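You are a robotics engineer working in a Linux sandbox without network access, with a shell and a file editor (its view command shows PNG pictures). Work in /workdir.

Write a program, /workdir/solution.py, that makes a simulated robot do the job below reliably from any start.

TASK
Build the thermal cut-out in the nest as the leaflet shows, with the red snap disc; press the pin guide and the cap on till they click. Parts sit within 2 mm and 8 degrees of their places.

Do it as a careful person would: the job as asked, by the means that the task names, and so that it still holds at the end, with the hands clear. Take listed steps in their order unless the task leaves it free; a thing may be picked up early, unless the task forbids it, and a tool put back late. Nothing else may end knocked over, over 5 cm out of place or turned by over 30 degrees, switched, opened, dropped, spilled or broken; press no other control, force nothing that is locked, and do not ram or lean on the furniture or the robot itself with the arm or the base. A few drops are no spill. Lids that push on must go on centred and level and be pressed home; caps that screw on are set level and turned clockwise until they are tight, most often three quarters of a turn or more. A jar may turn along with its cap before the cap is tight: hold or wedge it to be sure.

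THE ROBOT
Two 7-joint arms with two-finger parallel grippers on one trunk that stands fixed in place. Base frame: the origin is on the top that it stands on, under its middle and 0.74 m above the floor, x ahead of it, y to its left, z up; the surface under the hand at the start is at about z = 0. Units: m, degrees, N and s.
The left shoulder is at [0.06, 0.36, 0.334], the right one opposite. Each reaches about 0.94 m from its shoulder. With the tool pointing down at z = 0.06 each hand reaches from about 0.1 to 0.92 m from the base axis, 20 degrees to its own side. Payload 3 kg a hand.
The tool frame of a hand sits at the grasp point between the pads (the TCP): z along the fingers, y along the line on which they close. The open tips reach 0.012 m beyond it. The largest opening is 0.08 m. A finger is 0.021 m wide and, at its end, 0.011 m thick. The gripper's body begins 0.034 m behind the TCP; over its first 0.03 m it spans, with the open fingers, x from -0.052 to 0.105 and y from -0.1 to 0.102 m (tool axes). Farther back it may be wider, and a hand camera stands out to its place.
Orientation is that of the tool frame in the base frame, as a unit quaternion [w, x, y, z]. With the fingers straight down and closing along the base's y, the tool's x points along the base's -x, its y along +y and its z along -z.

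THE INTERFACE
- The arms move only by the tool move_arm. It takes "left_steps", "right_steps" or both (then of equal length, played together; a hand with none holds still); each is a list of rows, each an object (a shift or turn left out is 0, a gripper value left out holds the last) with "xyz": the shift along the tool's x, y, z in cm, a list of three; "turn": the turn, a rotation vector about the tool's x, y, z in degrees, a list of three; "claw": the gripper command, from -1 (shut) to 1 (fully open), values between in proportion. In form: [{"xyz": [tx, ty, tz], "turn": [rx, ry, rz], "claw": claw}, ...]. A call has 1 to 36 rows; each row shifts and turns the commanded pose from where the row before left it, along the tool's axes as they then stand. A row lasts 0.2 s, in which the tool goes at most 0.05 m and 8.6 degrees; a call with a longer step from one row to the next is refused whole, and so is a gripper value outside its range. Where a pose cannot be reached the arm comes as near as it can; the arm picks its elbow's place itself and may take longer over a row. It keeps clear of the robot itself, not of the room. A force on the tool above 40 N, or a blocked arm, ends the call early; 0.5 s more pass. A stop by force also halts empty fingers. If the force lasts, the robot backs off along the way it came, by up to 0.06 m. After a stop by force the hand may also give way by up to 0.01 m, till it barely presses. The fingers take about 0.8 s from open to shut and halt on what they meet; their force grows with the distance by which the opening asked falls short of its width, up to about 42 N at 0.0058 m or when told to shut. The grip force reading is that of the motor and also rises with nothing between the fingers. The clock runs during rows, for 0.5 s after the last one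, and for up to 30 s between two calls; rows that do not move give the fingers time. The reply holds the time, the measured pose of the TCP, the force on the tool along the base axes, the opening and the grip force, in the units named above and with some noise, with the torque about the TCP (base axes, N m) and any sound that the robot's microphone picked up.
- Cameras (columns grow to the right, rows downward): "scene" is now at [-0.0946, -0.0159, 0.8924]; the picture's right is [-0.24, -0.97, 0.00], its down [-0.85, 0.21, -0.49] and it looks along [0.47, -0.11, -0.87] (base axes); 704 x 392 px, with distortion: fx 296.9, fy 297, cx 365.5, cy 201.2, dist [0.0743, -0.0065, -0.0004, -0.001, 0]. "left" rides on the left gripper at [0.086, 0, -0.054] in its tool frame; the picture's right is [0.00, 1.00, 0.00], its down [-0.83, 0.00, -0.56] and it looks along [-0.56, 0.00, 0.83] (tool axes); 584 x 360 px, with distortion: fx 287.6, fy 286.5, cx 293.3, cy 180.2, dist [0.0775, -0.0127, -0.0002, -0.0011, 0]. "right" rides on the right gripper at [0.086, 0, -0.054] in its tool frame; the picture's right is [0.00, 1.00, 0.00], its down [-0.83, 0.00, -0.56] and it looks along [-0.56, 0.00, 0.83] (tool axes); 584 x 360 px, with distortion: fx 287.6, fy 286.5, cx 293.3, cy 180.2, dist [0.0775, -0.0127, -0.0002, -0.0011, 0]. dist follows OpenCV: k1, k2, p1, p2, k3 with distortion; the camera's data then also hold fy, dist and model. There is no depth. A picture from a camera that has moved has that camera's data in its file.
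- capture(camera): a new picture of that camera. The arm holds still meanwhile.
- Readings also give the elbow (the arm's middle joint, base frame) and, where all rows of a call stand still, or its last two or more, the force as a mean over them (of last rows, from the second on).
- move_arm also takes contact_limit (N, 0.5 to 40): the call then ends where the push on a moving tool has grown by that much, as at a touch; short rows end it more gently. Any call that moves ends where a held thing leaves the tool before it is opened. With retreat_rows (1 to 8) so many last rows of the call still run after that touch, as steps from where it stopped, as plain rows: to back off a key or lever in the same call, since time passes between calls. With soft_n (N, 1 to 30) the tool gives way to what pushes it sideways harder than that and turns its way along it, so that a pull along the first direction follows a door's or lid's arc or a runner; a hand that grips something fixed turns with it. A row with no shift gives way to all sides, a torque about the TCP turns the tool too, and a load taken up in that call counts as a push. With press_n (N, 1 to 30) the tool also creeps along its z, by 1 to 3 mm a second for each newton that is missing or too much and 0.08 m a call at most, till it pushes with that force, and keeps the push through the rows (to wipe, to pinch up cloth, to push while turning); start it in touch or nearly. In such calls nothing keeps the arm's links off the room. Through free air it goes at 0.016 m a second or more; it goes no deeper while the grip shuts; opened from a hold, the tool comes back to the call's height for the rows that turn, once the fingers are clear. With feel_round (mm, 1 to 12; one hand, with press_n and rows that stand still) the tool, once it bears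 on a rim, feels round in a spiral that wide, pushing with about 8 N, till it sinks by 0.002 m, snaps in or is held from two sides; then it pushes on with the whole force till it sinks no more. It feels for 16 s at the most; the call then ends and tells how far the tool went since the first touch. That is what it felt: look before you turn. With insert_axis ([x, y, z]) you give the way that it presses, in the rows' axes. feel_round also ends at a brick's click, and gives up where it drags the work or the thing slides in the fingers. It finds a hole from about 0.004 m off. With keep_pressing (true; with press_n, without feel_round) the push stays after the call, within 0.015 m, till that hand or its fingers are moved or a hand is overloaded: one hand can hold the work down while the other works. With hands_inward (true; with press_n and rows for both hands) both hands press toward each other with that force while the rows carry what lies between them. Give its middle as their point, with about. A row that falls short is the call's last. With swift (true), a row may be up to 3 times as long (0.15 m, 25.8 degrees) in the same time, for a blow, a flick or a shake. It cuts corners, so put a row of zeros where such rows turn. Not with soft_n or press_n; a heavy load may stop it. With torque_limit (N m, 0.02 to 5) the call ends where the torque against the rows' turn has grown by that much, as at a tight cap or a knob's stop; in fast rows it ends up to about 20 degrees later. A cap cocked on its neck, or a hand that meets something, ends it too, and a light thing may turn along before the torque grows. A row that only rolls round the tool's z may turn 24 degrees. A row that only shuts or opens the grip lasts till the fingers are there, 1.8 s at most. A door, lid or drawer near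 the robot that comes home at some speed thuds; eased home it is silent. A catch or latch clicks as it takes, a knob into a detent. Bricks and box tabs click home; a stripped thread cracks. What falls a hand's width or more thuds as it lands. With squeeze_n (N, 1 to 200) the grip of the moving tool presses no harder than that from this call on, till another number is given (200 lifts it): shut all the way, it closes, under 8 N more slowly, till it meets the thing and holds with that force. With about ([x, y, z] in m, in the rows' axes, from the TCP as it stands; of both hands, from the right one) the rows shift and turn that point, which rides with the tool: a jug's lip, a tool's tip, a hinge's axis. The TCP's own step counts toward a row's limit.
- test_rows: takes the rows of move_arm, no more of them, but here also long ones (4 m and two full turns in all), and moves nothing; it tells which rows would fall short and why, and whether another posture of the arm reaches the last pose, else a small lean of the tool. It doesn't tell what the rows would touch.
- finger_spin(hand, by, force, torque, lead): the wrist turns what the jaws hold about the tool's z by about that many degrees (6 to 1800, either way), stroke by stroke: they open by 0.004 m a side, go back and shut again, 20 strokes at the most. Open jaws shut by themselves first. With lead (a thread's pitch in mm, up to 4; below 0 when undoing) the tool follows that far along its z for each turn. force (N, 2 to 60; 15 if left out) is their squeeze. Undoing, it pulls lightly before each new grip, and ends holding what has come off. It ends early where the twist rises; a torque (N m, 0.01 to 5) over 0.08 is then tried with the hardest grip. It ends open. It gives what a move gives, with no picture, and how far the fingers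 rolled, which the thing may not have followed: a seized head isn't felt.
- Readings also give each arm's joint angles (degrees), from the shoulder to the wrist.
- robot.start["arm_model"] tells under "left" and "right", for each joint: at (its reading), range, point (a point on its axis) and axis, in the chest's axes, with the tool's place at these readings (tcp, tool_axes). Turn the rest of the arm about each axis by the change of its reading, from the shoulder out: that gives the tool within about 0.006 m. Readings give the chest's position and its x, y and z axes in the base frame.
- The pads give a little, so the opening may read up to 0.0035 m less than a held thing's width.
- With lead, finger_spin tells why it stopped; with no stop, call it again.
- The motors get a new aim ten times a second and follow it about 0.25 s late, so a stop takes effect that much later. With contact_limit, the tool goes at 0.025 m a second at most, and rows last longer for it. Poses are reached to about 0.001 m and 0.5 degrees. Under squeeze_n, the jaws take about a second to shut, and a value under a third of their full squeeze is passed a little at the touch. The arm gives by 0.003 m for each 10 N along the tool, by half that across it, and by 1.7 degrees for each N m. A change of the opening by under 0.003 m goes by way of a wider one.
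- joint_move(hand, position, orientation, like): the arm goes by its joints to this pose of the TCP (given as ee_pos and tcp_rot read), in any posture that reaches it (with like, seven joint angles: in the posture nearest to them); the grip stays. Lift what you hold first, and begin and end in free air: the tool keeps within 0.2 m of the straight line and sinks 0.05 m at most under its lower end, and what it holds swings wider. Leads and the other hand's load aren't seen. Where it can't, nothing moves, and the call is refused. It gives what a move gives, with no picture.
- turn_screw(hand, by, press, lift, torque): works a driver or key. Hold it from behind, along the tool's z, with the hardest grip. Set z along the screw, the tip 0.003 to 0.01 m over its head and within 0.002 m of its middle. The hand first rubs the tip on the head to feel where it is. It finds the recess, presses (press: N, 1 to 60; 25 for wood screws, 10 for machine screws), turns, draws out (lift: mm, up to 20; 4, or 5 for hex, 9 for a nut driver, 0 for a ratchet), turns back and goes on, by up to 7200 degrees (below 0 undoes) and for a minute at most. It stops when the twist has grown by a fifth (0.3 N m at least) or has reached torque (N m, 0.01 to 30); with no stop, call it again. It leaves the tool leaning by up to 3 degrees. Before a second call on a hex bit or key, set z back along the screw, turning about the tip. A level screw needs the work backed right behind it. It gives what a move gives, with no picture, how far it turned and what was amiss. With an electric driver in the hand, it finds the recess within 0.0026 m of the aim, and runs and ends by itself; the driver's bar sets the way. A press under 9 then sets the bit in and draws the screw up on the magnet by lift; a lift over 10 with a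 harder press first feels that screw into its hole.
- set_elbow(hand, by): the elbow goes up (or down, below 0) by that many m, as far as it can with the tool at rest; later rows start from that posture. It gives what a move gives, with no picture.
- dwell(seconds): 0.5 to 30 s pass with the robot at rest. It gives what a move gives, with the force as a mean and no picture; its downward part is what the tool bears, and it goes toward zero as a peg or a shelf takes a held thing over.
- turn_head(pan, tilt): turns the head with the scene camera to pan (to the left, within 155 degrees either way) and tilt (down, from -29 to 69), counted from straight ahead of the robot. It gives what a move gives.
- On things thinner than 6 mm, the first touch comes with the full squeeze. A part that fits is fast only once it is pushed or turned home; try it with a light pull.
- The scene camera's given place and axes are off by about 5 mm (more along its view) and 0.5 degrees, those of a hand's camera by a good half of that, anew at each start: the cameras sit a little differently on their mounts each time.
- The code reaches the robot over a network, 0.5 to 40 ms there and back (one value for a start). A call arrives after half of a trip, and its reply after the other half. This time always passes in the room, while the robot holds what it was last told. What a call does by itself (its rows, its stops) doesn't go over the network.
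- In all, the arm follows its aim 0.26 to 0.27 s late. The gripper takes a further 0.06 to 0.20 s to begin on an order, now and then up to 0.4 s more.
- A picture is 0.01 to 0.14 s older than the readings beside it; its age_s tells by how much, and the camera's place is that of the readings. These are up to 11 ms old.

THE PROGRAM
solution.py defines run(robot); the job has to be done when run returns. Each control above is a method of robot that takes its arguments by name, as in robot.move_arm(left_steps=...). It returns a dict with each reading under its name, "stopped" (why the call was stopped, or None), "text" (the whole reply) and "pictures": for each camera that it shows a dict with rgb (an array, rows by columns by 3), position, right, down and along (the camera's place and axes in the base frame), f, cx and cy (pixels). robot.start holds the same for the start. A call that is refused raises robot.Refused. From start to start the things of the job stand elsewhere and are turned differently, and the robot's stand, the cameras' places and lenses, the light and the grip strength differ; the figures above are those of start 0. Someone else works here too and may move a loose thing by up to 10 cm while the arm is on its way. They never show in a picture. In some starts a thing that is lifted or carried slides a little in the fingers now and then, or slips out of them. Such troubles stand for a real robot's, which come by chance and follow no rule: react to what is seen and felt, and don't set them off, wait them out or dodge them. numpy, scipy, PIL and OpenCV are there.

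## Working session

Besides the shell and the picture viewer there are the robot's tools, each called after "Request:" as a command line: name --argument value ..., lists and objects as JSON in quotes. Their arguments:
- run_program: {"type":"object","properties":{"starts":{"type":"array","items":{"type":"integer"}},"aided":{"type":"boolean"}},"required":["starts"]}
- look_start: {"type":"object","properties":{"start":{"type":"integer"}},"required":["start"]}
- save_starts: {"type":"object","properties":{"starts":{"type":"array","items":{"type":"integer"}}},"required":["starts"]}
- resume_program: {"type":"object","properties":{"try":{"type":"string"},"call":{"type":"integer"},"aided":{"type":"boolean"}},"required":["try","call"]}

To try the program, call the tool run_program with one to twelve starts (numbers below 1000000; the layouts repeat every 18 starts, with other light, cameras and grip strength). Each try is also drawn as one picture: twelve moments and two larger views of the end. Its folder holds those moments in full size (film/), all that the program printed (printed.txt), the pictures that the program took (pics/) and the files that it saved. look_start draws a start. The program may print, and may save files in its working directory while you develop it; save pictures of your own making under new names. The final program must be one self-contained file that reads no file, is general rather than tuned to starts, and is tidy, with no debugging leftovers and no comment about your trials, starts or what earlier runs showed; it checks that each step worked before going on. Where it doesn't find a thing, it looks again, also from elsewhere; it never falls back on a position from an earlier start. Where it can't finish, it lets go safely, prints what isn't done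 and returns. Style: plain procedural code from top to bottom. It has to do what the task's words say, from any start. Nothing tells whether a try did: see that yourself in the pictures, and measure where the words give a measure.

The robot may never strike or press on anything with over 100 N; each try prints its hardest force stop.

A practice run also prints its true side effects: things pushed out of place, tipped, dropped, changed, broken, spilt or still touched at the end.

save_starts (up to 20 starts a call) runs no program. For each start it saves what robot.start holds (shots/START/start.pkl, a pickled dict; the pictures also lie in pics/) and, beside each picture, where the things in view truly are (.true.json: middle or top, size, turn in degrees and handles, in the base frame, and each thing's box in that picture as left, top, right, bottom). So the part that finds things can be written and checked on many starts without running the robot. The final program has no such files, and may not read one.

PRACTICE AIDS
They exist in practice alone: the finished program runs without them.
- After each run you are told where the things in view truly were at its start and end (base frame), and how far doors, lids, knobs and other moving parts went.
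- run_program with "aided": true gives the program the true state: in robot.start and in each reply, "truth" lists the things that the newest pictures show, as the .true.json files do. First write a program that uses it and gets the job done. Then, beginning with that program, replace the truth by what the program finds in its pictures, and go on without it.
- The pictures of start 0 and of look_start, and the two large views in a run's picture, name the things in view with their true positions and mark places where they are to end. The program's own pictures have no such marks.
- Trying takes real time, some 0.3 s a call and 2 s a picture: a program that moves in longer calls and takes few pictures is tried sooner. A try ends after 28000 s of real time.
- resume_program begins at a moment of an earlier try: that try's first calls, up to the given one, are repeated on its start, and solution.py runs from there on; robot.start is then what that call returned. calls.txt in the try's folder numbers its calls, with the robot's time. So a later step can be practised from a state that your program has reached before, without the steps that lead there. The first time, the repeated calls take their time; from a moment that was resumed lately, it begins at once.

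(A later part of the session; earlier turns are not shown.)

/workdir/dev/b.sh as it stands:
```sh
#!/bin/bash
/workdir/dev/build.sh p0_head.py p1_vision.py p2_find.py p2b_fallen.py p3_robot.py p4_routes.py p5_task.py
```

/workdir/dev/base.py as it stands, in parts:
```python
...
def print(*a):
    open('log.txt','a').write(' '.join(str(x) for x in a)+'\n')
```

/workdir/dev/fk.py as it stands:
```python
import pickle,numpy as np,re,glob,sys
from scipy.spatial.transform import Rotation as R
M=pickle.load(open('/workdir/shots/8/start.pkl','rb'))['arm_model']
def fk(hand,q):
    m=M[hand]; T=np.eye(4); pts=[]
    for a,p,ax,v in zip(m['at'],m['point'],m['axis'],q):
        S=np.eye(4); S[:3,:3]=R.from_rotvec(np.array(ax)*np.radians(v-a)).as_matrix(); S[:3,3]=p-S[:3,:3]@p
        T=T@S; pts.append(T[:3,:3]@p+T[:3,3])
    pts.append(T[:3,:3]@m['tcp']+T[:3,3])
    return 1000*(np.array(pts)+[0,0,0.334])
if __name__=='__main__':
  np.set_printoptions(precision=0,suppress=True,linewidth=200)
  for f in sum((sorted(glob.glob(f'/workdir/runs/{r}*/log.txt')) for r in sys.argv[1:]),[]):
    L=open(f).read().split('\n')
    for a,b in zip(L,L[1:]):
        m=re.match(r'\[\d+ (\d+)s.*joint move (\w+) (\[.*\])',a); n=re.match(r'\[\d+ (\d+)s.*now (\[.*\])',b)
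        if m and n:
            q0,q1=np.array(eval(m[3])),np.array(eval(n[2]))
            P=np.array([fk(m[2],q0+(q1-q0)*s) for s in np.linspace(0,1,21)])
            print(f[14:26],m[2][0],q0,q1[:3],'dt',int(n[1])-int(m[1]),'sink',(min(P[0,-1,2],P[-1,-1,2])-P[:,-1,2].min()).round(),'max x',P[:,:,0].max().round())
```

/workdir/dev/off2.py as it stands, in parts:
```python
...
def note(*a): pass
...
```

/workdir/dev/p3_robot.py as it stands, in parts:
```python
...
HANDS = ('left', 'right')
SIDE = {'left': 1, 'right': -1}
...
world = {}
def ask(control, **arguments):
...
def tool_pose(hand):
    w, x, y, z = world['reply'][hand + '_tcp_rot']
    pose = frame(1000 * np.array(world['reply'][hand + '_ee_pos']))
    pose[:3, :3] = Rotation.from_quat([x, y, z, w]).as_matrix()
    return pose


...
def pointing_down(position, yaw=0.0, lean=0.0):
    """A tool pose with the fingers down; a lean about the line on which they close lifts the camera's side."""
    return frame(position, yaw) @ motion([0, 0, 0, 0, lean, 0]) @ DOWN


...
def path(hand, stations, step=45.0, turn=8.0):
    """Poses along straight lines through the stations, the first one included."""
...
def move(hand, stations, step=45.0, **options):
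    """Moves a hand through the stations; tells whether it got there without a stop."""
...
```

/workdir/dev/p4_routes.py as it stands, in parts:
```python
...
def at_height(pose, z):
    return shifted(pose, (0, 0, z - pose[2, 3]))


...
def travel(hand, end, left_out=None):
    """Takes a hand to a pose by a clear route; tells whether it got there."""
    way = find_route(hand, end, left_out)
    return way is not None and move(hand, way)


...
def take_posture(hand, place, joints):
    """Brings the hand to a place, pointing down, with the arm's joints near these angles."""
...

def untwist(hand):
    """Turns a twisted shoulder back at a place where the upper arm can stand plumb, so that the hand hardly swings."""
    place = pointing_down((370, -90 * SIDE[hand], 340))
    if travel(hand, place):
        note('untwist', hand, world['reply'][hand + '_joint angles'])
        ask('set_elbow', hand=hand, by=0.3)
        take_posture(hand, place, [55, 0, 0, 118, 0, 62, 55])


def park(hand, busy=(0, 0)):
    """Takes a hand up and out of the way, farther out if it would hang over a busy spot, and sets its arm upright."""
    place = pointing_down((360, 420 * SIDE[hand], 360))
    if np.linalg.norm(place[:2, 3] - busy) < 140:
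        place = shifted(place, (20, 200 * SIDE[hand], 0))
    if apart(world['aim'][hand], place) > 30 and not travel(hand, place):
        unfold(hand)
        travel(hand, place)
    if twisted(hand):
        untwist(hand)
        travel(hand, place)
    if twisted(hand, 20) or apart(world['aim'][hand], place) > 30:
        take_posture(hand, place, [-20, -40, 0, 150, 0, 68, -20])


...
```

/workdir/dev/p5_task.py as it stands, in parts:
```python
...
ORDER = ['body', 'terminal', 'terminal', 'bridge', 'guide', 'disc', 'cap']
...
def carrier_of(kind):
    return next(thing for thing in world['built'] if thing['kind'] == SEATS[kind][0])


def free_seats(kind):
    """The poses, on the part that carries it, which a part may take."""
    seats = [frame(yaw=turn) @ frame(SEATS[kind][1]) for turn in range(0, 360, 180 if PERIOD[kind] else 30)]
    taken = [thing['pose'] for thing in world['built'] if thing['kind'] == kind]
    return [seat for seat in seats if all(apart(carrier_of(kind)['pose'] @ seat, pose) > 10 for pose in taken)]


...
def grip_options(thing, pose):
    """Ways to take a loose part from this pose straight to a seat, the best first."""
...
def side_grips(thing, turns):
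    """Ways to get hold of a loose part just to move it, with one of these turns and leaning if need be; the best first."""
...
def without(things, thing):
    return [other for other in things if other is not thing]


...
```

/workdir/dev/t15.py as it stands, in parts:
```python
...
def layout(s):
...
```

```bash
cd /workdir; cat > dev/t34.py <<'E'
import sys; sys.path.insert(0,'/workdir/dev')
from fk import *
np.set_printoptions(precision=0,suppress=True,linewidth=200)
print(M['left']['range'])
park=np.array([-16,-47,4,156,3,71,-13.])
print(fk('left',park)[-1])
for q0 in ([-79,1,134,118,-1,63,56],[-32,1,88,117,-1,63,56],[-110,1,165,118,-1,63,56],[150,1,-95,118,0,63,56],[100,10,-45,118,0,63,56],[-20,10,75,112,-8,63,56]):
  q0=np.array(q0,float)
  for q1 in (park,np.array([55,-15,0,125,0,70,55.])):
    P=np.array([fk('left',q0+(q1-q0)*s) for s in np.linspace(0,1,41)])
    a,b=P[0,-1],P[-1,-1]; d=(b-a)/np.linalg.norm(b-a)
    off=np.linalg.norm(np.cross(P[:,-1]-a,d),axis=1).max()
    print(q0,a,b,'sink',(min(a[2],b[2])-P[:,-1,2].min()).round(),'max x',P[:,:,0].max().round(),'off',off.round())
E
python3 dev/t34.py; grep -h -A3 "untwist" runs/042*/log.txt | head -30; grep -h "now" runs/041_start170/log.txt
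```

```text
[[-164.0, 164.0], [-99.0, 99.0], [-164.0, 164.0], [6.0, 174.0], [-164.0, 164.0], [-33.0, 179.0], [-209.0, 119.0]]
[357. 420. 355.]
[-79.   1. 134. 118.  -1.  63.  56.] [375. -85. 341.] [357. 420. 355.] sink 100.0 max x 474.0 off 139.0
[-79.   1. 134. 118.  -1.  63.  56.] [375. -85. 341.] [332. -29. 400.] sink 28.0 max x 375.0 off 35.0
[-32.   1.  88. 117.  -1.  63.  56.] [370. -95. 342.] [357. 420. 355.] sink 39.0 max x 464.0 off 105.0
[-32.   1.  88. 117.  -1.  63.  56.] [370. -95. 342.] [332. -29. 400.] sink 8.0 max x 370.0 off 17.0
[-110.    1.  165.  118.   -1.   63.   56.] [375. -84. 343.] [357. 420. 355.] sink 144.0 max x 477.0 off 172.0
[-110.    1.  165.  118.   -1.   63.   56.] [375. -84. 343.] [332. -29. 400.] sink 44.0 max x 375.0 off 50.0
[150.   1. -95. 118.   0.  63.  56.] [372. -86. 335.] [357. 420. 355.] sink 42.0 max x 470.0 off 85.0
[150.   1. -95. 118.   0.  63.  56.] [372. -86. 335.] [332. -29. 400.] sink 9.0 max x 372.0 off 18.0
[100.  10. -45. 118.   0.  63.  56.] [373. -80. 267.] [357. 420. 355.] sink 0.0 max x 467.0 off 85.0
[100.  10. -45. 118.   0.  63.  56.] [373. -80. 267.] [332. -29. 400.] sink 0.0 max x 373.0 off 4.0
[-20.  10.  75. 112.  -8.  63.  56.] [413. -98. 355.] [357. 420. 355.] sink 41.0 max x 481.0 off 101.0
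[-20.  10.  75. 112.  -8.  63.  56.] [413. -98. 355.] [332. -29. 400.] sink 22.0 max x 414.0 off 33.0
[123 192s 347w] untwist left [-78.9, 0.8, 134.4, 118.0, -0.8, 62.8, 55.9]
[124 192s 348w] joint move left [-78.9, 0.8, 134.4, 118.0, -0.8, 62.8, 55.9]
[125 198s 411w]    now [-78.3, 0.7, 133.9, 118.0, -0.9, 62.4, 56.0]
[127 201s 417w] joint move left [-127.0, 73.1, 134.0, 151.0, -43.3, 93.8, 32.4]
--
[132 195s 467w] untwist right [-80.7, 1.6, 136.4, 118.6, -1.2, 62.4, 56.2]
[133 196s 472w] joint move right [-80.7, 1.6, 136.4, 118.6, -1.2, 62.4, 56.2]
[134 201s 475w]    now [-79.9, 0.9, 135.5, 118.2, -0.7, 62.3, 55.8]
[136 204s 477w] joint move right [-126.5, 72.3, 134.3, 150.5, -42.8, 93.6, 32.9]
--
[173 246s 501w] untwist left [-30.7, 18.4, 92.3, 116.0, -20.0, 66.4, 70.0]
[174 248s 501w] joint move left [-32.0, 1.2, 87.8, 116.9, -1.2, 63.3, 56.3]
[175 251s 503w]    now [-1.2, -0.6, 56.5, 117.8, 0.4, 62.7, 55.1]
[178 254s 506w]    test left [ 202.06 -286.91   28.1  -165.21    0.  ] row 3 (row 3: the arm would meet the robot's body; short by 0.025 m and 0.0 degrees; no clear posture reaches the last pose from here; it does with the tool turned by [-13.0, 8.0, 0.0] degrees about the base axes)
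[46 64s 101w]    now [-15.9, -46.6, 3.8, 155.0, 3.1, 71.6, -14.1]
[66 96s 154w]    now [-15.8, -46.5, 4.1, 155.1, 2.9, 71.3, -13.9]
[368 293s 417w]    stopped: stopped (left hand): the arm was blocked; the commanded pose is now the measured one
[368 293s 417w]    now [-83.8, 22.3, 97.8, 120.0, -18.4, 117.7, 58.0]
[479 422s 506w]    now [-15.8, -46.6, 3.8, 155.1, 3.1, 71.3, -14.0]
[497 447s 523w]    now [-15.9, -46.7, 3.9, 155.2, 3.1, 71.3, -13.9]
[540 495s 554w]    now [-16.2, -46.5, 4.3, 155.1, 3.1, 71.5, -14.1]
[583 542s 587w]    now [-16.0, -46.5, 4.0, 155.0, 3.2, 71.6, -14.1]
```

```bash
cd /workdir; cat > dev/e13.py <<'E'


def run(robot):
    world.update(robot=robot, reply=robot.start, table={}, loose=[], built=[], mistaken=[], mislaid={}, failed=[],
                 holding=None, popped=False, leaflet=None, clutter=np.zeros((0, 2)))
    world['aim'] = {hand: tool_pose(hand) for hand in HANDS}
    J = lambda h: world['reply'][h + '_joint angles']
    for hand in HANDS:
        move(hand, [at_height(world['aim'][hand], max(330, world['aim'][hand][2, 3]))])
    for hand in HANDS:
        take_posture(hand, pointing_down((360, 420 * SIDE[hand], 360)), [-20, -40, 0, 150, 0, 68, -20])
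    for hand, far, B, like in (('left', (330, -250, 200), (332, -29, 400), [55, -15, 0, 125, 0, 70, 55]),
                               ('right', (330, -200, 150), (310, 0, 420), [55, -22, 0, 130, 0, 72, 55]),
                               ('left', (250, -280, 150), (332, -29, 400), [55, -15, 0, 125, 0, 70, 55]),
                               ('right', (380, -280, 150), (332, -29, 400), [55, -15, 0, 125, 0, 70, 55])):
        s = SIDE[hand]
        P = pointing_down((360, 420 * s, 360))
        for k in range(3):
            travel(hand, pointing_down((far[0], far[1] * s, far[2])))
            note('far', J(hand))
            travel(hand, P)
            note('park', J(hand))
            if J(hand)[1] > 0:
                break
        travel(hand, pointing_down((370, -90 * s, 340)))
        note('A', J(hand))
        take_posture(hand, pointing_down((B[0], B[1] * s, B[2])), like)
        take_posture(hand, P, [-20, -40, 0, 150, 0, 68, -20])
E
dev/build.sh p0_head.py p1_vision.py p2_find.py p2b_fallen.py p3_robot.py p4_routes.py e13.py
```

```text
(no output)
```

Request:
run_program --starts '[8]' --aided true

```text
start 8: the program ran to its end; ended at 122 s after 63 calls; force stops 0; side effects: none; picture: runs/043_start8/film.png
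truly, at the start (base frame, m): ceramic body middle [0.067, 0.121, 0.012], turned -4.0 degrees; terminal block middle [0.069, -0.244, 0.007], turned -82.0 degrees; terminal block middle [0.318, -0.263, 0.007], turned 98.0 degrees; contact bridge middle [0.269, -0.083, 0.007], turned -173.0 degrees; red snap disc middle [0.346, 0.045, 0.004], turned 153.0 degrees; pin guide middle [0.096, -0.099, 0.006], turned 28.0 degrees; sensing cap middle [0.176, 0.121, 0.006], turned 13.0 degrees; leaflet middle [0.502, 0.009, 0.133], turned -88.0 degrees; thumb nut middle [0.34, 0.41, 0.008], turned 90.0 degrees; thumb nut middle [0.28, 0.41, 0.008], turned 90.0 degrees; brass spacer middle [0.34, 0.48, 0.006], turned -90.0 degrees; blue snap disc middle [0.32, -0.03, 0.004], turned 90.0 degrees
truly, at the end (base frame, m): ceramic body middle [0.067, 0.121, 0.012], turned -4.0 degrees; terminal block middle [0.069, -0.244, 0.007], turned -82.0 degrees; terminal block middle [0.318, -0.263, 0.007], turned 98.0 degrees; contact bridge middle [0.269, -0.083, 0.007], turned -173.0 degrees; red snap disc middle [0.346, 0.045, 0.004], turned 153.0 degrees; pin guide middle [0.096, -0.099, 0.006], turned 28.0 degrees; sensing cap middle [0.176, 0.121, 0.006], turned 13.0 degrees; thumb nut middle [0.34, 0.41, 0.008], turned 90.0 degrees; thumb nut middle [0.28, 0.41, 0.008], turned 90.0 degrees; brass spacer middle [0.34, 0.48, 0.006], turned -90.0 degrees; brass spacer middle [0.28, 0.48, 0.006], turned -90.0 degrees; ceramic stand-off middle [0.34, 0.545, 0.01], turned -90.0 degrees; ceramic stand-off middle [0.28, 0.545, 0.01], turned -90.0 degrees; leaflet middle [0.524, 0.72, 0.133], turned -90.0 degrees; finger guard middle [0.34, 0.72, 0.036], turned -90.0 degrees
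```

```bash
cd /workdir; cat runs/043_start8/log.txt; grep -A1 joint_move runs/043_start8/replies.txt | cut -c1-260 | head -40
```

```text
[2 2s 1w] joint move left [5.5, -13.9, 9.7, 134.2, 2.7, 59.6, 13.6]
[3 3s 2w]    now [-15.9, -46.8, 3.9, 155.2, 3.1, 71.4, -14.2]
[3 3s 2w] joint move right [1.4, -5.8, -1.4, 125.7, -0.2, 60.0, 0.1]
[4 5s 2w]    now [-15.9, -46.8, 3.7, 155.2, 3.2, 71.4, -14.5]
[6 9s 4w] far [25.4, 39.5, 48.8, 97.5, -33.9, 59.1, 86.1]
[8 13s 5w] park [-17.2, -46.3, 5.0, 154.5, 3.8, 71.8, -15.0]
[10 18s 8w] far [25.0, 40.1, 49.6, 96.7, -34.4, 60.1, 86.0]
[12 22s 9w] park [-17.9, -45.9, 5.8, 154.7, 4.2, 71.4, -15.2]
[14 27s 11w] far [25.2, 40.2, 49.5, 96.5, -34.3, 60.0, 86.0]
[16 32s 13w] park [-18.4, -46.5, 5.9, 154.6, 4.3, 72.0, -15.6]
[18 35s 14w] A [-19.0, -2.1, 73.7, 118.0, 2.2, 63.2, 53.7]
[18 35s 14w] joint move left [-19.0, -2.1, 73.7, 118.0, 2.2, 63.2, 53.7]
[19 38s 15w]    now [52.7, -15.0, 2.1, 124.9, 0.4, 70.2, 54.4]
[19 38s 15w] joint move left [52.7, -15.0, 2.1, 124.9, 0.4, 70.2, 54.4]
[20 40s 16w]    now [-15.8, -46.5, 3.7, 154.9, 3.1, 71.6, -14.4]
[22 45s 18w] far [21.8, 36.6, 46.1, 109.3, -34.4, 49.2, 86.1]
[24 49s 19w] park [-18.1, -46.8, 6.3, 154.9, 4.1, 71.8, -14.9]
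[26 53s 21w] far [21.1, 37.1, 47.0, 109.0, -34.9, 50.0, 86.3]
[28 57s 22w] park [-18.7, -46.8, 6.4, 155.1, 4.9, 71.9, -15.6]
[30 61s 24w] far [20.0, 37.7, 48.1, 109.1, -36.1, 50.1, 86.9]
[32 66s 26w] park [-20.5, -46.2, 8.3, 154.6, 5.9, 71.8, -16.3]
[34 69s 27w] A [-26.2, 1.0, 81.6, 117.5, -1.0, 62.9, 56.1]
[34 69s 27w] joint move right [-26.2, 1.0, 81.6, 117.5, -1.0, 62.9, 56.1]
[35 72s 28w]    now [55.2, -21.9, 0.0, 128.5, 0.1, 73.4, 55.3]
[35 72s 28w] joint move right [55.2, -21.9, 0.0, 128.5, 0.1, 73.4, 55.3]
[36 75s 29w]    now [-15.8, -46.3, 3.7, 154.8, 3.0, 71.6, -14.3]
[38 80s 31w] far [34.5, 44.4, 46.3, 97.5, -38.1, 55.3, 95.7]
[40 85s 33w] park [-15.8, -46.3, 3.6, 154.6, 2.9, 71.7, -14.2]
[42 89s 34w] far [34.0, 44.5, 46.7, 97.6, -38.1, 55.8, 95.5]
[44 94s 36w] park [-15.7, -46.3, 3.6, 154.9, 2.6, 71.1, -14.0]
[46 99s 38w] far [33.9, 44.9, 47.0, 97.1, -38.6, 55.8, 95.6]
[48 104s 41w] park [-15.4, -46.1, 3.7, 154.7, 2.9, 71.3, -13.6]
[50 108s 43w] A [-7.4, -0.7, 62.6, 118.3, 0.5, 62.2, 55.0]
[50 108s 43w] joint move left [-7.4, -0.7, 62.6, 118.3, 0.5, 62.2, 55.0]
[51 110s 45w]    now [52.8, -15.0, 2.0, 124.9, 0.6, 70.1, 54.8]
[51 110s 45w] joint move left [52.8, -15.0, 2.0, 124.9, 0.6, 70.1, 54.8]
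[52 113s 46w]    now [-15.9, -46.6, 3.9, 155.1, 3.1, 71.5, -14.2]
[53 113s 46w]    test right [380. 280. 150.  -0.   0.] row 2 (row 2: the arm would meet the other arm; short by 0.014 m and 0.0 degrees; no clear posture reaches the last pose from here; it does with the tool turned by [0.0, 15.0, 0.0] degrees about the base axes)
[53 113s 46w] far [-15.7, -46.4, 3.8, 154.9, 2.9, 71.5, -14.1]
[55 114s 47w] park [-15.7, -46.6, 3.7, 155.0, 2.9, 71.6, -14.1]
[56 114s 47w]    test right [380. 280. 150.  -0.   0.] row 2 (row 2: the arm would meet the other arm; short by 0.014 m and 0.0 degrees; no clear posture reaches the last pose from here; it does with the tool turned by [0.0, 15.0, 0.0] degrees about the base axes)
[56 114s 47w] far [-15.7, -46.6, 3.7, 155.0, 2.9, 71.6, -14.1]
[57 114s 47w] park [-15.7, -46.6, 3.7, 155.0, 2.9, 71.6, -14.1]
[58 114s 48w]    test right [380. 280. 150.  -0.   0.] row 2 (row 2: the arm would meet the other arm; short by 0.014 m and 0.0 degrees; no clear posture reaches the last pose from here; it does with the tool turned by [0.0, 15.0, 0.0] degrees about the base axes)
[58 114s 48w] far [-15.7, -46.6, 3.7, 155.0, 2.9, 71.6, -14.1]
[59 114s 48w] park [-15.7, -46.6, 3.7, 155.0, 2.9, 71.6, -14.1]
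[61 117s 49w] A [-9.4, 0.4, 64.9, 117.4, -0.7, 62.8, 55.9]
[61 117s 49w] joint move right [-9.4, 0.4, 64.9, 117.4, -0.7, 62.8, 55.9]
[62 120s 50w]    now [52.8, -15.1, 1.9, 125.0, 0.7, 70.1, 54.3]
[62 120s 50w] joint move right [52.8, -15.1, 1.9, 125.0, 0.7, 70.1, 54.3]
[63 122s 50w]    now [-15.7, -46.5, 3.7, 155.0, 3.1, 71.5, -14.4]
3 joint_move {'hand': 'left', 'position': [0.36, 0.42, 0.36], 'orientation': [0, 0, 1, 0], 'like': [-20, -40, 0, 150, 0, 68, -20]}
time_s: 3.4
--
4 joint_move {'hand': 'right', 'position': [0.36, -0.42, 0.36], 'orientation': [0, 0, 1, 0], 'like': [-20, -40, 0, 150, 0, 68, -20]}
time_s: 5.3
--
19 joint_move {'hand': 'left', 'position': [0.332, -0.029, 0.4], 'orientation': [0, 0, 1, 0], 'like': [55, -15, 0, 125, 0, 70, 55]}
time_s: 37.6
--
20 joint_move {'hand': 'left', 'position': [0.36, 0.42, 0.36], 'orientation': [0, 0, 1, 0], 'like': [-20, -40, 0, 150, 0, 68, -20]}
time_s: 40.3
--
35 joint_move {'hand': 'right', 'position': [0.31, 0.0, 0.42], 'orientation': [0, 0, 1, 0], 'like': [55, -22, 0, 130, 0, 72, 55]}
time_s: 72.1
--
36 joint_move {'hand': 'right', 'position': [0.36, -0.42, 0.36], 'orientation': [0, 0, 1, 0], 'like': [-20, -40, 0, 150, 0, 68, -20]}
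time_s: 74.9
--
51 joint_move {'hand': 'left', 'position': [0.332, -0.029, 0.4], 'orientation': [0, 0, 1, 0], 'like': [55, -15, 0, 125, 0, 70, 55]}
time_s: 110.1
--
52 joint_move {'hand': 'left', 'position': [0.36, 0.42, 0.36], 'orientation': [0, 0, 1, 0], 'like': [-20, -40, 0, 150, 0, 68, -20]}
time_s: 112.8
--
62 joint_move {'hand': 'right', 'position': [0.332, 0.029, 0.4], 'orientation': [0, 0, 1, 0], 'like': [55, -15, 0, 125, 0, 70, 55]}
time_s: 119.7
--
63 joint_move {'hand': 'right', 'position': [0.36, -0.42, 0.36], 'orientation': [0, 0, 1, 0], 'like': [-20, -40, 0, 150, 0, 68, -20]}
time_s: 122.3
```

```bash
cd /workdir; cat > dev/e13.py <<'E'


def run(robot):
    world.update(robot=robot, reply=robot.start, table={}, loose=[], built=[], mistaken=[], mislaid={}, failed=[],
                 holding=None, popped=False, leaflet=None, clutter=np.zeros((0, 2)))
    world['aim'] = {hand: tool_pose(hand) for hand in HANDS}
    J = lambda h: world['reply'][h + '_joint angles']
    for hand in HANDS:
        move(hand, [at_height(world['aim'][hand], max(330, world['aim'][hand][2, 3]))])
    for hand in HANDS:
        take_posture(hand, pointing_down((360, 420 * SIDE[hand], 360)), [-20, -40, 0, 150, 0, 68, -20])
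    for hand, flip in (('left', [-100, 15, 155, 125, 0, 70, 55]), ('right', [-70, 15, 125, 125, 0, 70, 55]),
                       ('left', [155, 15, -100, 125, 0, 70, 55]), ('right', [-108, 15, 160, 125, 0, 70, 55])):
        s = SIDE[hand]
        P = pointing_down((360, 420 * s, 360))
        travel(hand, pointing_down((370, -90 * s, 340)))
        take_posture(hand, pointing_down((332, -29 * s, 380)), flip)
        note('to park', travel(hand, P), J(hand))
        note('to A', travel(hand, pointing_down((370, -90 * s, 340))), J(hand))
        take_posture(hand, pointing_down((320, -10 * s, 400)), [55, -20, 0, 130, 0, 70, 55])
        note('to park', travel(hand, P), J(hand))
        take_posture(hand, P, [-20, -40, 0, 150, 0, 68, -20])
E
dev/build.sh p0_head.py p1_vision.py p2_find.py p2b_fallen.py p3_robot.py p4_routes.py e13.py
```

```text
(no output)
```

Request:
run_program --starts '[8]' --aided true

```text
start 8: the program ran to its end; ended at 93 s after 48 calls; force stops 0; side effects: none; picture: runs/044_start8/film.png
truly, at the start (base frame, m): ceramic body middle [0.067, 0.121, 0.012], turned -4.0 degrees; terminal block middle [0.069, -0.244, 0.007], turned -82.0 degrees; terminal block middle [0.318, -0.263, 0.007], turned 98.0 degrees; contact bridge middle [0.269, -0.083, 0.007], turned -173.0 degrees; red snap disc middle [0.346, 0.045, 0.004], turned 153.0 degrees; pin guide middle [0.096, -0.099, 0.006], turned 28.0 degrees; sensing cap middle [0.176, 0.121, 0.006], turned 13.0 degrees; leaflet middle [0.502, 0.009, 0.133], turned -88.0 degrees; thumb nut middle [0.34, 0.41, 0.008], turned 90.0 degrees; thumb nut middle [0.28, 0.41, 0.008], turned 90.0 degrees; brass spacer middle [0.34, 0.48, 0.006], turned -90.0 degrees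; blue snap disc middle [0.32, -0.03, 0.004], turned 90.0 degrees
truly, at the end (base frame, m): ceramic body middle [0.067, 0.121, 0.012], turned -4.0 degrees; terminal block middle [0.069, -0.244, 0.007], turned -82.0 degrees; terminal block middle [0.318, -0.263, 0.007], turned 98.0 degrees; contact bridge middle [0.269, -0.083, 0.007], turned -173.0 degrees; red snap disc middle [0.346, 0.045, 0.004], turned 153.0 degrees; pin guide middle [0.096, -0.099, 0.006], turned 28.0 degrees; sensing cap middle [0.176, 0.121, 0.006], turned 13.0 degrees; thumb nut middle [0.34, 0.41, 0.008], turned 90.0 degrees; thumb nut middle [0.28, 0.41, 0.008], turned 90.0 degrees; brass spacer middle [0.34, 0.48, 0.006], turned -90.0 degrees; brass spacer middle [0.28, 0.48, 0.006], turned -90.0 degrees; ceramic stand-off middle [0.34, 0.545, 0.01], turned -90.0 degrees; ceramic stand-off middle [0.28, 0.545, 0.01], turned -90.0 degrees; leaflet middle [0.524, 0.72, 0.133], turned -90.0 degrees; finger guard middle [0.34, 0.72, 0.036], turned -90.0 degrees
```

```bash
cd /workdir; cat runs/044_start8/log.txt; grep -c "leant" runs/044_start8/replies.txt; python3 dev/fk.py 044
```

```text
[2 2s 1w] joint move left [5.5, -13.9, 9.7, 134.2, 2.7, 59.6, 13.6]
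[3 3s 1w]    now [-16.0, -46.5, 3.9, 155.0, 3.2, 71.5, -14.6]
[3 3s 1w] joint move right [1.4, -5.7, -1.3, 125.6, -0.2, 60.1, 0.1]
[4 5s 2w]    now [-15.9, -46.7, 3.7, 155.1, 3.2, 71.4, -14.5]
[6 8s 3w] joint move left [-9.8, -0.1, 64.7, 117.5, -0.1, 62.8, 55.2]
[7 12s 4w]    now [-93.8, 16.5, 151.4, 127.2, -8.6, 67.7, 61.7]
[9 14s 6w] to park True [-124.5, 76.5, 133.4, 151.1, -45.1, 96.5, 34.9]
[11 18s 8w] to A True [-67.3, 0.6, 123.0, 117.3, -0.5, 63.1, 56.2]
[11 18s 8w] joint move left [-67.3, 0.6, 123.0, 117.3, -0.5, 63.1, 56.2]
[12 22s 11w]    now [52.9, -19.1, 1.8, 128.9, 0.6, 70.1, 54.4]
[14 24s 12w] to park True [28.0, -55.4, -32.1, 153.4, -26.3, 78.7, 14.0]
[14 24s 12w] joint move left [28.0, -55.4, -32.1, 153.4, -26.3, 78.7, 14.0]
[15 26s 13w]    now [-15.8, -46.7, 3.9, 155.1, 2.9, 71.3, -14.3]
[17 30s 14w] joint move right [-9.9, -0.4, 64.9, 117.9, 0.3, 62.7, 55.2]
[18 32s 15w]    now [-71.1, 22.7, 131.7, 126.8, -17.8, 69.7, 69.3]
[20 35s 16w] to park True [-119.1, 80.4, 131.9, 149.6, -48.1, 100.7, 38.4]
[22 38s 18w] to A True [-46.9, 1.1, 102.9, 117.5, -1.2, 63.1, 56.5]
[22 38s 18w] joint move right [-46.9, 1.1, 102.9, 117.5, -1.2, 63.1, 56.5]
[23 41s 19w]    now [52.7, -19.0, 2.0, 128.8, 0.7, 70.3, 54.4]
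[25 44s 20w] to park True [28.1, -54.7, -32.1, 153.8, -26.2, 77.9, 14.1]
[25 44s 20w] joint move right [28.1, -54.7, -32.1, 153.8, -26.2, 77.9, 14.1]
[26 46s 22w]    now [-16.0, -46.6, 4.0, 155.1, 3.1, 71.5, -14.1]
[28 49s 23w] joint move left [-9.2, -0.8, 64.2, 117.2, 0.8, 63.4, 54.8]
[29 55s 24w]    now [151.1, 49.6, -114.9, 124.1, 44.1, 84.4, 20.1]
[31 58s 26w] to park True [126.5, 56.9, -146.4, 153.2, 28.1, 79.9, -38.9]
[33 61s 28w] to A True [133.5, 60.8, -103.5, 113.4, 57.6, 89.5, 16.8]
[33 61s 28w] joint move left [133.5, 60.8, -103.5, 113.4, 57.6, 89.5, 16.8]
[34 65s 29w]    now [53.4, -19.1, 1.3, 128.9, 0.6, 70.0, 54.4]
[36 68s 30w] to park True [27.9, -55.9, -32.0, 153.8, -26.4, 78.7, 13.9]
[36 68s 30w] joint move left [27.9, -55.9, -32.0, 153.8, -26.4, 78.7, 13.9]
[37 70s 31w]    now [-15.9, -46.7, 4.0, 155.2, 3.0, 71.3, -14.4]
[39 73s 32w] joint move right [-9.9, -0.4, 65.5, 117.8, 0.3, 62.7, 55.3]
[40 76s 33w]    now [-99.7, 16.0, 156.7, 127.6, -6.6, 67.1, 60.2]
[42 79s 34w] to park True [-124.9, 74.6, 134.0, 150.3, -44.6, 96.0, 34.5]
[44 83s 35w] to A True [-71.3, 0.7, 126.8, 117.9, -0.9, 62.8, 56.3]
[44 83s 35w] joint move right [-71.3, 0.7, 126.8, 117.9, -0.9, 62.8, 56.3]
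[45 88s 37w]    now [52.7, -19.1, 2.0, 128.9, 0.6, 70.2, 54.2]
[47 91s 38w] to park True [27.8, -55.8, -31.8, 154.2, -26.4, 78.5, 14.3]
[47 91s 38w] joint move right [27.8, -55.8, -31.8, 154.2, -26.4, 78.5, 14.3]
[48 93s 38w]    now [-15.8, -46.6, 3.9, 155.2, 2.9, 71.2, -14.2]
0
044_start8/l l [  6. -14.  10. 134.   3.  60.  14.] [-16. -46.   4.] dt 1 sink 0.0 max x 509.0
044_start8/l r [  1.  -6.  -1. 126.  -0.  60.   0.] [-16. -47.   4.] dt 2 sink 0.0 max x 573.0
044_start8/l l [-10.  -0.  65. 118.  -0.  63.  55.] [-94.  16. 151.] dt 4 sink 26.0 max x 375.0
044_start8/l l [-67.   1. 123. 117.  -0.  63.  56.] [ 53. -19.   2.] dt 4 sink 30.0 max x 370.0
044_start8/l l [ 28. -55. -32. 153. -26.  79.  14.] [-16. -47.   4.] dt 2 sink 0.0 max x 360.0
044_start8/l r [-10.  -0.  65. 118.   0.  63.  55.] [-71.  23. 132.] dt 2 sink 33.0 max x 373.0
044_start8/l r [-47.   1. 103. 118.  -1.  63.  56.] [ 53. -19.   2.] dt 3 sink 19.0 max x 369.0
044_start8/l r [ 28. -55. -32. 154. -26.  78.  14.] [-16. -47.   4.] dt 2 sink 0.0 max x 362.0
044_start8/l l [ -9.  -1.  64. 117.   1.  63.  55.] [ 151.   50. -115.] dt 6 sink 230.0 max x 410.0
044_start8/l l [ 134.   61. -104.  113.   58.   90.   17.] [ 53. -19.   1.] dt 4 sink 159.0 max x 426.0
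044_start8/l l [ 28. -56. -32. 154. -26.  79.  14.] [-16. -47.   4.] dt 2 sink 0.0 max x 360.0
044_start8/l r [-10.  -0.  66. 118.   0.  63.  55.] [-100.   16.  157.] dt 3 sink 25.0 max x 368.0
044_start8/l r [-71.   1. 127. 118.  -1.  63.  56.] [ 53. -19.   2.] dt 5 sink 32.0 max x 371.0
044_start8/l r [ 28. -56. -32. 154. -26.  78.  14.] [-16. -47.   4.] dt 2 sink 0.0 max x 360.0
```

```bash
cd /workdir; python3 - <<'E'
s=open('dev/p4_routes.py').read()
old=s[s.index('def untwist'):s.index('def park(')]
new='''def untwist(hand):
    """Turns a twisted shoulder back from a place where the upper arm stands plumb, so that the hand hardly swings."""
    if travel(hand, pointing_down((370, -90 * SIDE[hand], 340))):
        note('untwist', hand, world['reply'][hand + '_joint angles'])
        ask('set_elbow', hand=hand, by=0.3)
        take_posture(hand, pointing_down((320, -10 * SIDE[hand], 400)), [55, -20, 0, 130, 0, 70, 55])


'''
s=s.replace(old,new)
open('dev/p4_routes.py','w').write(s)
E
dev/b.sh; cat dev/t24.py | head -40; cat dev/t31.py | head -50
```

```text
import sys; sys.path.insert(0,'dev')
import off2
from t15 import *
loose,nest,leaf=layout(8)
world.update(loose=[t for t in loose if t['kind']!='body'],built=[{'kind':'nest','pose':nest}],leaflet=leaf,clutter=np.zeros((0,2)),failed=[])
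t=[t for t in loose if t['kind']=='terminal' and t['pose'][0,3]<100][0]
p0=t['pose']
for d in ((0,0,0),(0,-1.5,0),(0,1.5,2),(1,-2.5,-2)):
  t['pose']=shifted(p0,(d[0],d[1],0))@frame(yaw=d[2])
  print(d,[(o['hand'][0],*pp(t['pose']@o['grip'])[[1,3,4]].round().tolist(),round(float(o['cost']),1)) for o in side_grips(t,range(0,360,5)) if o['hand']=='left'])
import sys; sys.path.insert(0,'dev')
from t28 import *
run='041_start168'
V=[ld(run,n) for n in numbers(run) if 464<n<=484]
leaf=find_leaflet(V); print('leaflet',pp(leaf))
nest=frame((300,-40,0),-90)
world.update(leaflet=leaf,clutter=np.zeros((0,2)),failed=[],sighted=HANDS,built=[{'kind':'nest','pose':nest},{'kind':'body','pose':nest@frame((0,0,16))},{'kind':'guide','pose':nest@frame((0,0,34))}])
for x,y in ((455,-116),(459,-116),(462,-118.7),(465,-118),(250,100)):
  for flip in (180,0):
    th={'kind':'disc','pose':frame((x,y,8 if flip else 0),0)@motion([0,0,0,flip,0,0])}
    world['loose']=[th,{'kind':'spare disc','pose':frame((420,-79,0))},{'kind':'cap','pose':frame((191,-146,0))}]
    t=time.time(); O=side_grips(th,range(0,360,15))
    print(x,y,flip,len(O),round(time.time()-t,1),[(o['hand'],pp(th['pose']@o['grip']).round().tolist(),round(o['cost'],1)) for o in O[:3]])
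```

```bash
cd /workdir; cat dev/t15.py | head -40; cat > dev/t35.py <<'E'
import sys,time; sys.path.insert(0,'dev')
import off2
from t15 import *
for n in range(18):
  loose,nest,leaf=layout(n)
  built=[{'kind':'nest','pose':nest}]
  world.update(loose=loose,built=built,leaflet=leaf,clutter=np.zeros((0,2)),failed=[],sighted=HANDS)
  out=[]
  for kind in ORDER:
    ths=[t for t in world['loose'] if t['kind']==kind]
    res=[(grip_options(t,t['pose']),t) for t in ths]
    res.sort(key=lambda r:r[0][0]['cost'] if r[0] else 99)
    O,t=res[0]
    t0=time.time(); S=side_grips(t,range(0,360,15))
    out.append('%s %s/%s(%.0fs)'%(kind[:4],'%.1f'%O[0]['cost'] if O else '--','%.1f'%S[0]['cost'] if S else '--',time.time()-t0))
    world['loose']=without(world['loose'],t); built.append({'kind':kind,'pose':carrier_of(kind)['pose']@free_seats(kind)[0]})
  print(n,' | '.join(out),flush=True)
E
timeout 550 python3 dev/t35.py
```

```text
import sys; sys.path.insert(0,'dev')
from off2 import *
N={'ceramic body': 'body', 'terminal block': 'terminal', 'contact bridge': 'bridge', 'red snap disc': 'disc', 'blue snap disc': 'spare disc', 'pin guide': 'guide', 'sensing cap': 'cap'}
def layout(s):
    seen={}; leaf=[]
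    for f in glob.glob(f'/workdir/runs/00[67]_start{s+18}/sv_*.pkl'):
        for t in pickle.load(open(f,'rb')).get('truth',[]):
            if t['name'] in N: seen[(N[t['name']],tuple(t['centre'][:2]))]=t['yaw']
            if t['name']=='leaflet': leaf.append(t)
    loose=[{'kind':k[0],'pose':frame((k[1][0]*1000,k[1][1]*1000,0),y)} for k,y in seen.items()]
    blue=[t for t in loose if t['kind']=='spare disc'][0]['pose']
    l=min(leaf,key=lambda t:t['centre'][1])
    return loose,frame((blue[0,3]-120,blue[1,3]+40,0),90),frame(np.r_[l['centre'][:2],0]*1000,l['yaw']+90)@frame((-96.5,0,0))
if __name__=='__main__':
  for s in map(int,sys.argv[1:]):
    loose,nest,leaf=layout(s)
    world.update(loose=loose,built=[{'kind':'nest','pose':nest}],leaflet=leaf,clutter=np.zeros((0,2)),failed=[])
    out=[]; t0=time.time()
    for kind in ORDER:
        ts=[t for t in world['loose'] if t['kind']==kind]; t=ts[0]
        o=grip_options(t,t['pose'])
        if o and o[0]['cost']<4: out.append('%s %s %.1f'%(kind[:4],o[0]['hand'][0],o[0]['cost']))
        else:
            sg=side_grips(t); fp=free_places(t)
            out.append('[%s direct %s side %s places %d]'%(kind,[(x['hand'][0],round(float(x['cost']),1)) for x in o[:2]],[(x['hand'][0],round(float(x['cost']),1),*pp(t['pose']@x['grip'])[3:].round().tolist()) for x in sg[:3]],len(fp)))
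        world['loose']=without(world['loose'],t); world['built'].append({'kind':kind,'pose':carrier_of(kind)['pose']@free_seats(kind)[0]})
    print(s,' | '.join(out),'%.0fs'%(time.time()-t0))
0 body 1.5/1.9(1s) | term 0.6/1.0(1s) | term --/3.1(2s) | brid 2.2/1.8(1s) | guid 4.7/2.3(1s) | disc 1.2/2.1(1s) | cap 1.0/2.1(1s)
1 body 1.6/2.9(3s) | term 1.6/1.6(2s) | term 7.0/3.1(1s) | brid 0.9/1.4(1s) | guid 1.0/2.1(2s) | disc 0.4/1.5(1s) | cap 0.9/2.1(1s)
2 body 1.2/2.5(2s) | term 1.2/1.4(1s) | term 2.2/1.7(1s) | brid 1.4/1.8(1s) | guid 0.8/1.9(1s) | disc 0.7/1.7(1s) | cap 0.4/1.7(1s)
3 body 1.0/2.1(1s) | term 1.6/1.7(1s) | term 2.1/2.0(1s) | brid 0.9/1.4(1s) | guid 2.3/2.2(2s) | disc 0.8/1.9(1s) | cap 0.6/1.9(1s)
4 body 1.3/2.4(1s) | term 1.6/1.6(1s) | term --/4.7(1s) | brid 0.7/1.4(1s) | guid 1.5/1.9(2s) | disc 0.4/1.4(1s) | cap 0.8/2.1(1s)
5 body 1.5/2.6(1s) | term 1.3/1.3(1s) | term 2.2/2.2(2s) | brid 0.9/1.5(1s) | guid 0.7/1.9(1s) | disc 1.2/2.3(1s) | cap 0.5/1.7(1s)
6 body 0.7/1.9(1s) | term 1.0/1.5(1s) | term --/2.7(2s) | brid 2.0/2.8(1s) | guid 1.6/2.9(2s) | disc 1.4/2.5(1s) | cap 0.5/1.7(1s)
7 body 0.9/2.0(1s) | term 1.5/1.3(1s) | term --/2.5(2s) | brid 1.5/1.8(1s) | guid 2.3/2.2(2s) | disc 1.1/2.1(1s) | cap 0.4/1.7(1s)
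8 body 0.8/1.9(1s) | term 4.1/3.2(1s) | term --/5.4(1s) | brid 1.3/1.5(1s) | guid 2.5/2.4(1s) | disc 1.3/2.3(1s) | cap 0.8/2.1(1s)
9 body 1.1/2.3(1s) | term 0.5/1.0(1s) | term --/5.5(2s) | brid 1.3/2.1(2s) | guid --/4.3(2s) | disc 1.1/2.0(1s) | cap 0.5/1.7(1s)
10 body 2.8/1.8(1s) | term 1.4/1.7(2s) | term 8.9/2.0(2s) | brid 2.5/3.1(1s) | guid 1.3/2.3(2s) | disc 1.0/2.0(1s) | cap 1.3/2.6(1s)
11 body 1.5/2.6(2s) | term 0.9/1.1(1s) | term 2.7/1.3(1s) | brid 3.8/4.6(1s) | guid 2.7/2.7(2s) | disc 1.5/1.4(1s) | cap 3.5/1.7(1s)
12 body 0.9/2.1(1s) | term 2.0/2.5(1s) | term --/3.0(2s) | brid 1.2/1.4(1s) | guid 0.5/1.6(1s) | disc 0.5/1.4(1s) | cap --/3.5(1s)
13 body 0.5/1.7(1s) | term 3.0/3.3(1s) | term --/3.4(2s) | brid 0.7/1.6(1s) | guid 2.8/2.7(2s) | disc 0.5/1.4(1s) | cap 0.8/2.0(1s)
14 body 1.8/3.0(1s) | term 1.4/1.4(1s) | term --/1.7(2s) | brid 1.1/1.4(1s) | guid 1.1/2.2(2s) | disc 1.3/2.3(1s) | cap 1.5/1.7(1s)
15 body 2.0/3.2(1s) | term 1.1/1.3(1s) | term 1.8/1.4(1s) | brid 1.4/2.2(2s) | guid 1.8/2.8(2s) | disc 0.7/1.7(1s) | cap 0.6/1.8(1s)
16 body --/4.2(3s) | term 0.9/1.2(1s) | term 1.4/1.4(1s) | brid --/3.6(1s) | guid 2.6/2.7(2s) | disc 1.9/2.8(1s) | cap 1.2/1.7(1s)
17 body 2.6/3.0(4s) | term 1.1/1.5(1s) | term 6.4/1.0(1s) | brid 0.9/1.4(1s) | guid 1.2/1.9(2s) | disc 0.5/1.4(1s) | cap 0.5/1.7(1s)
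```

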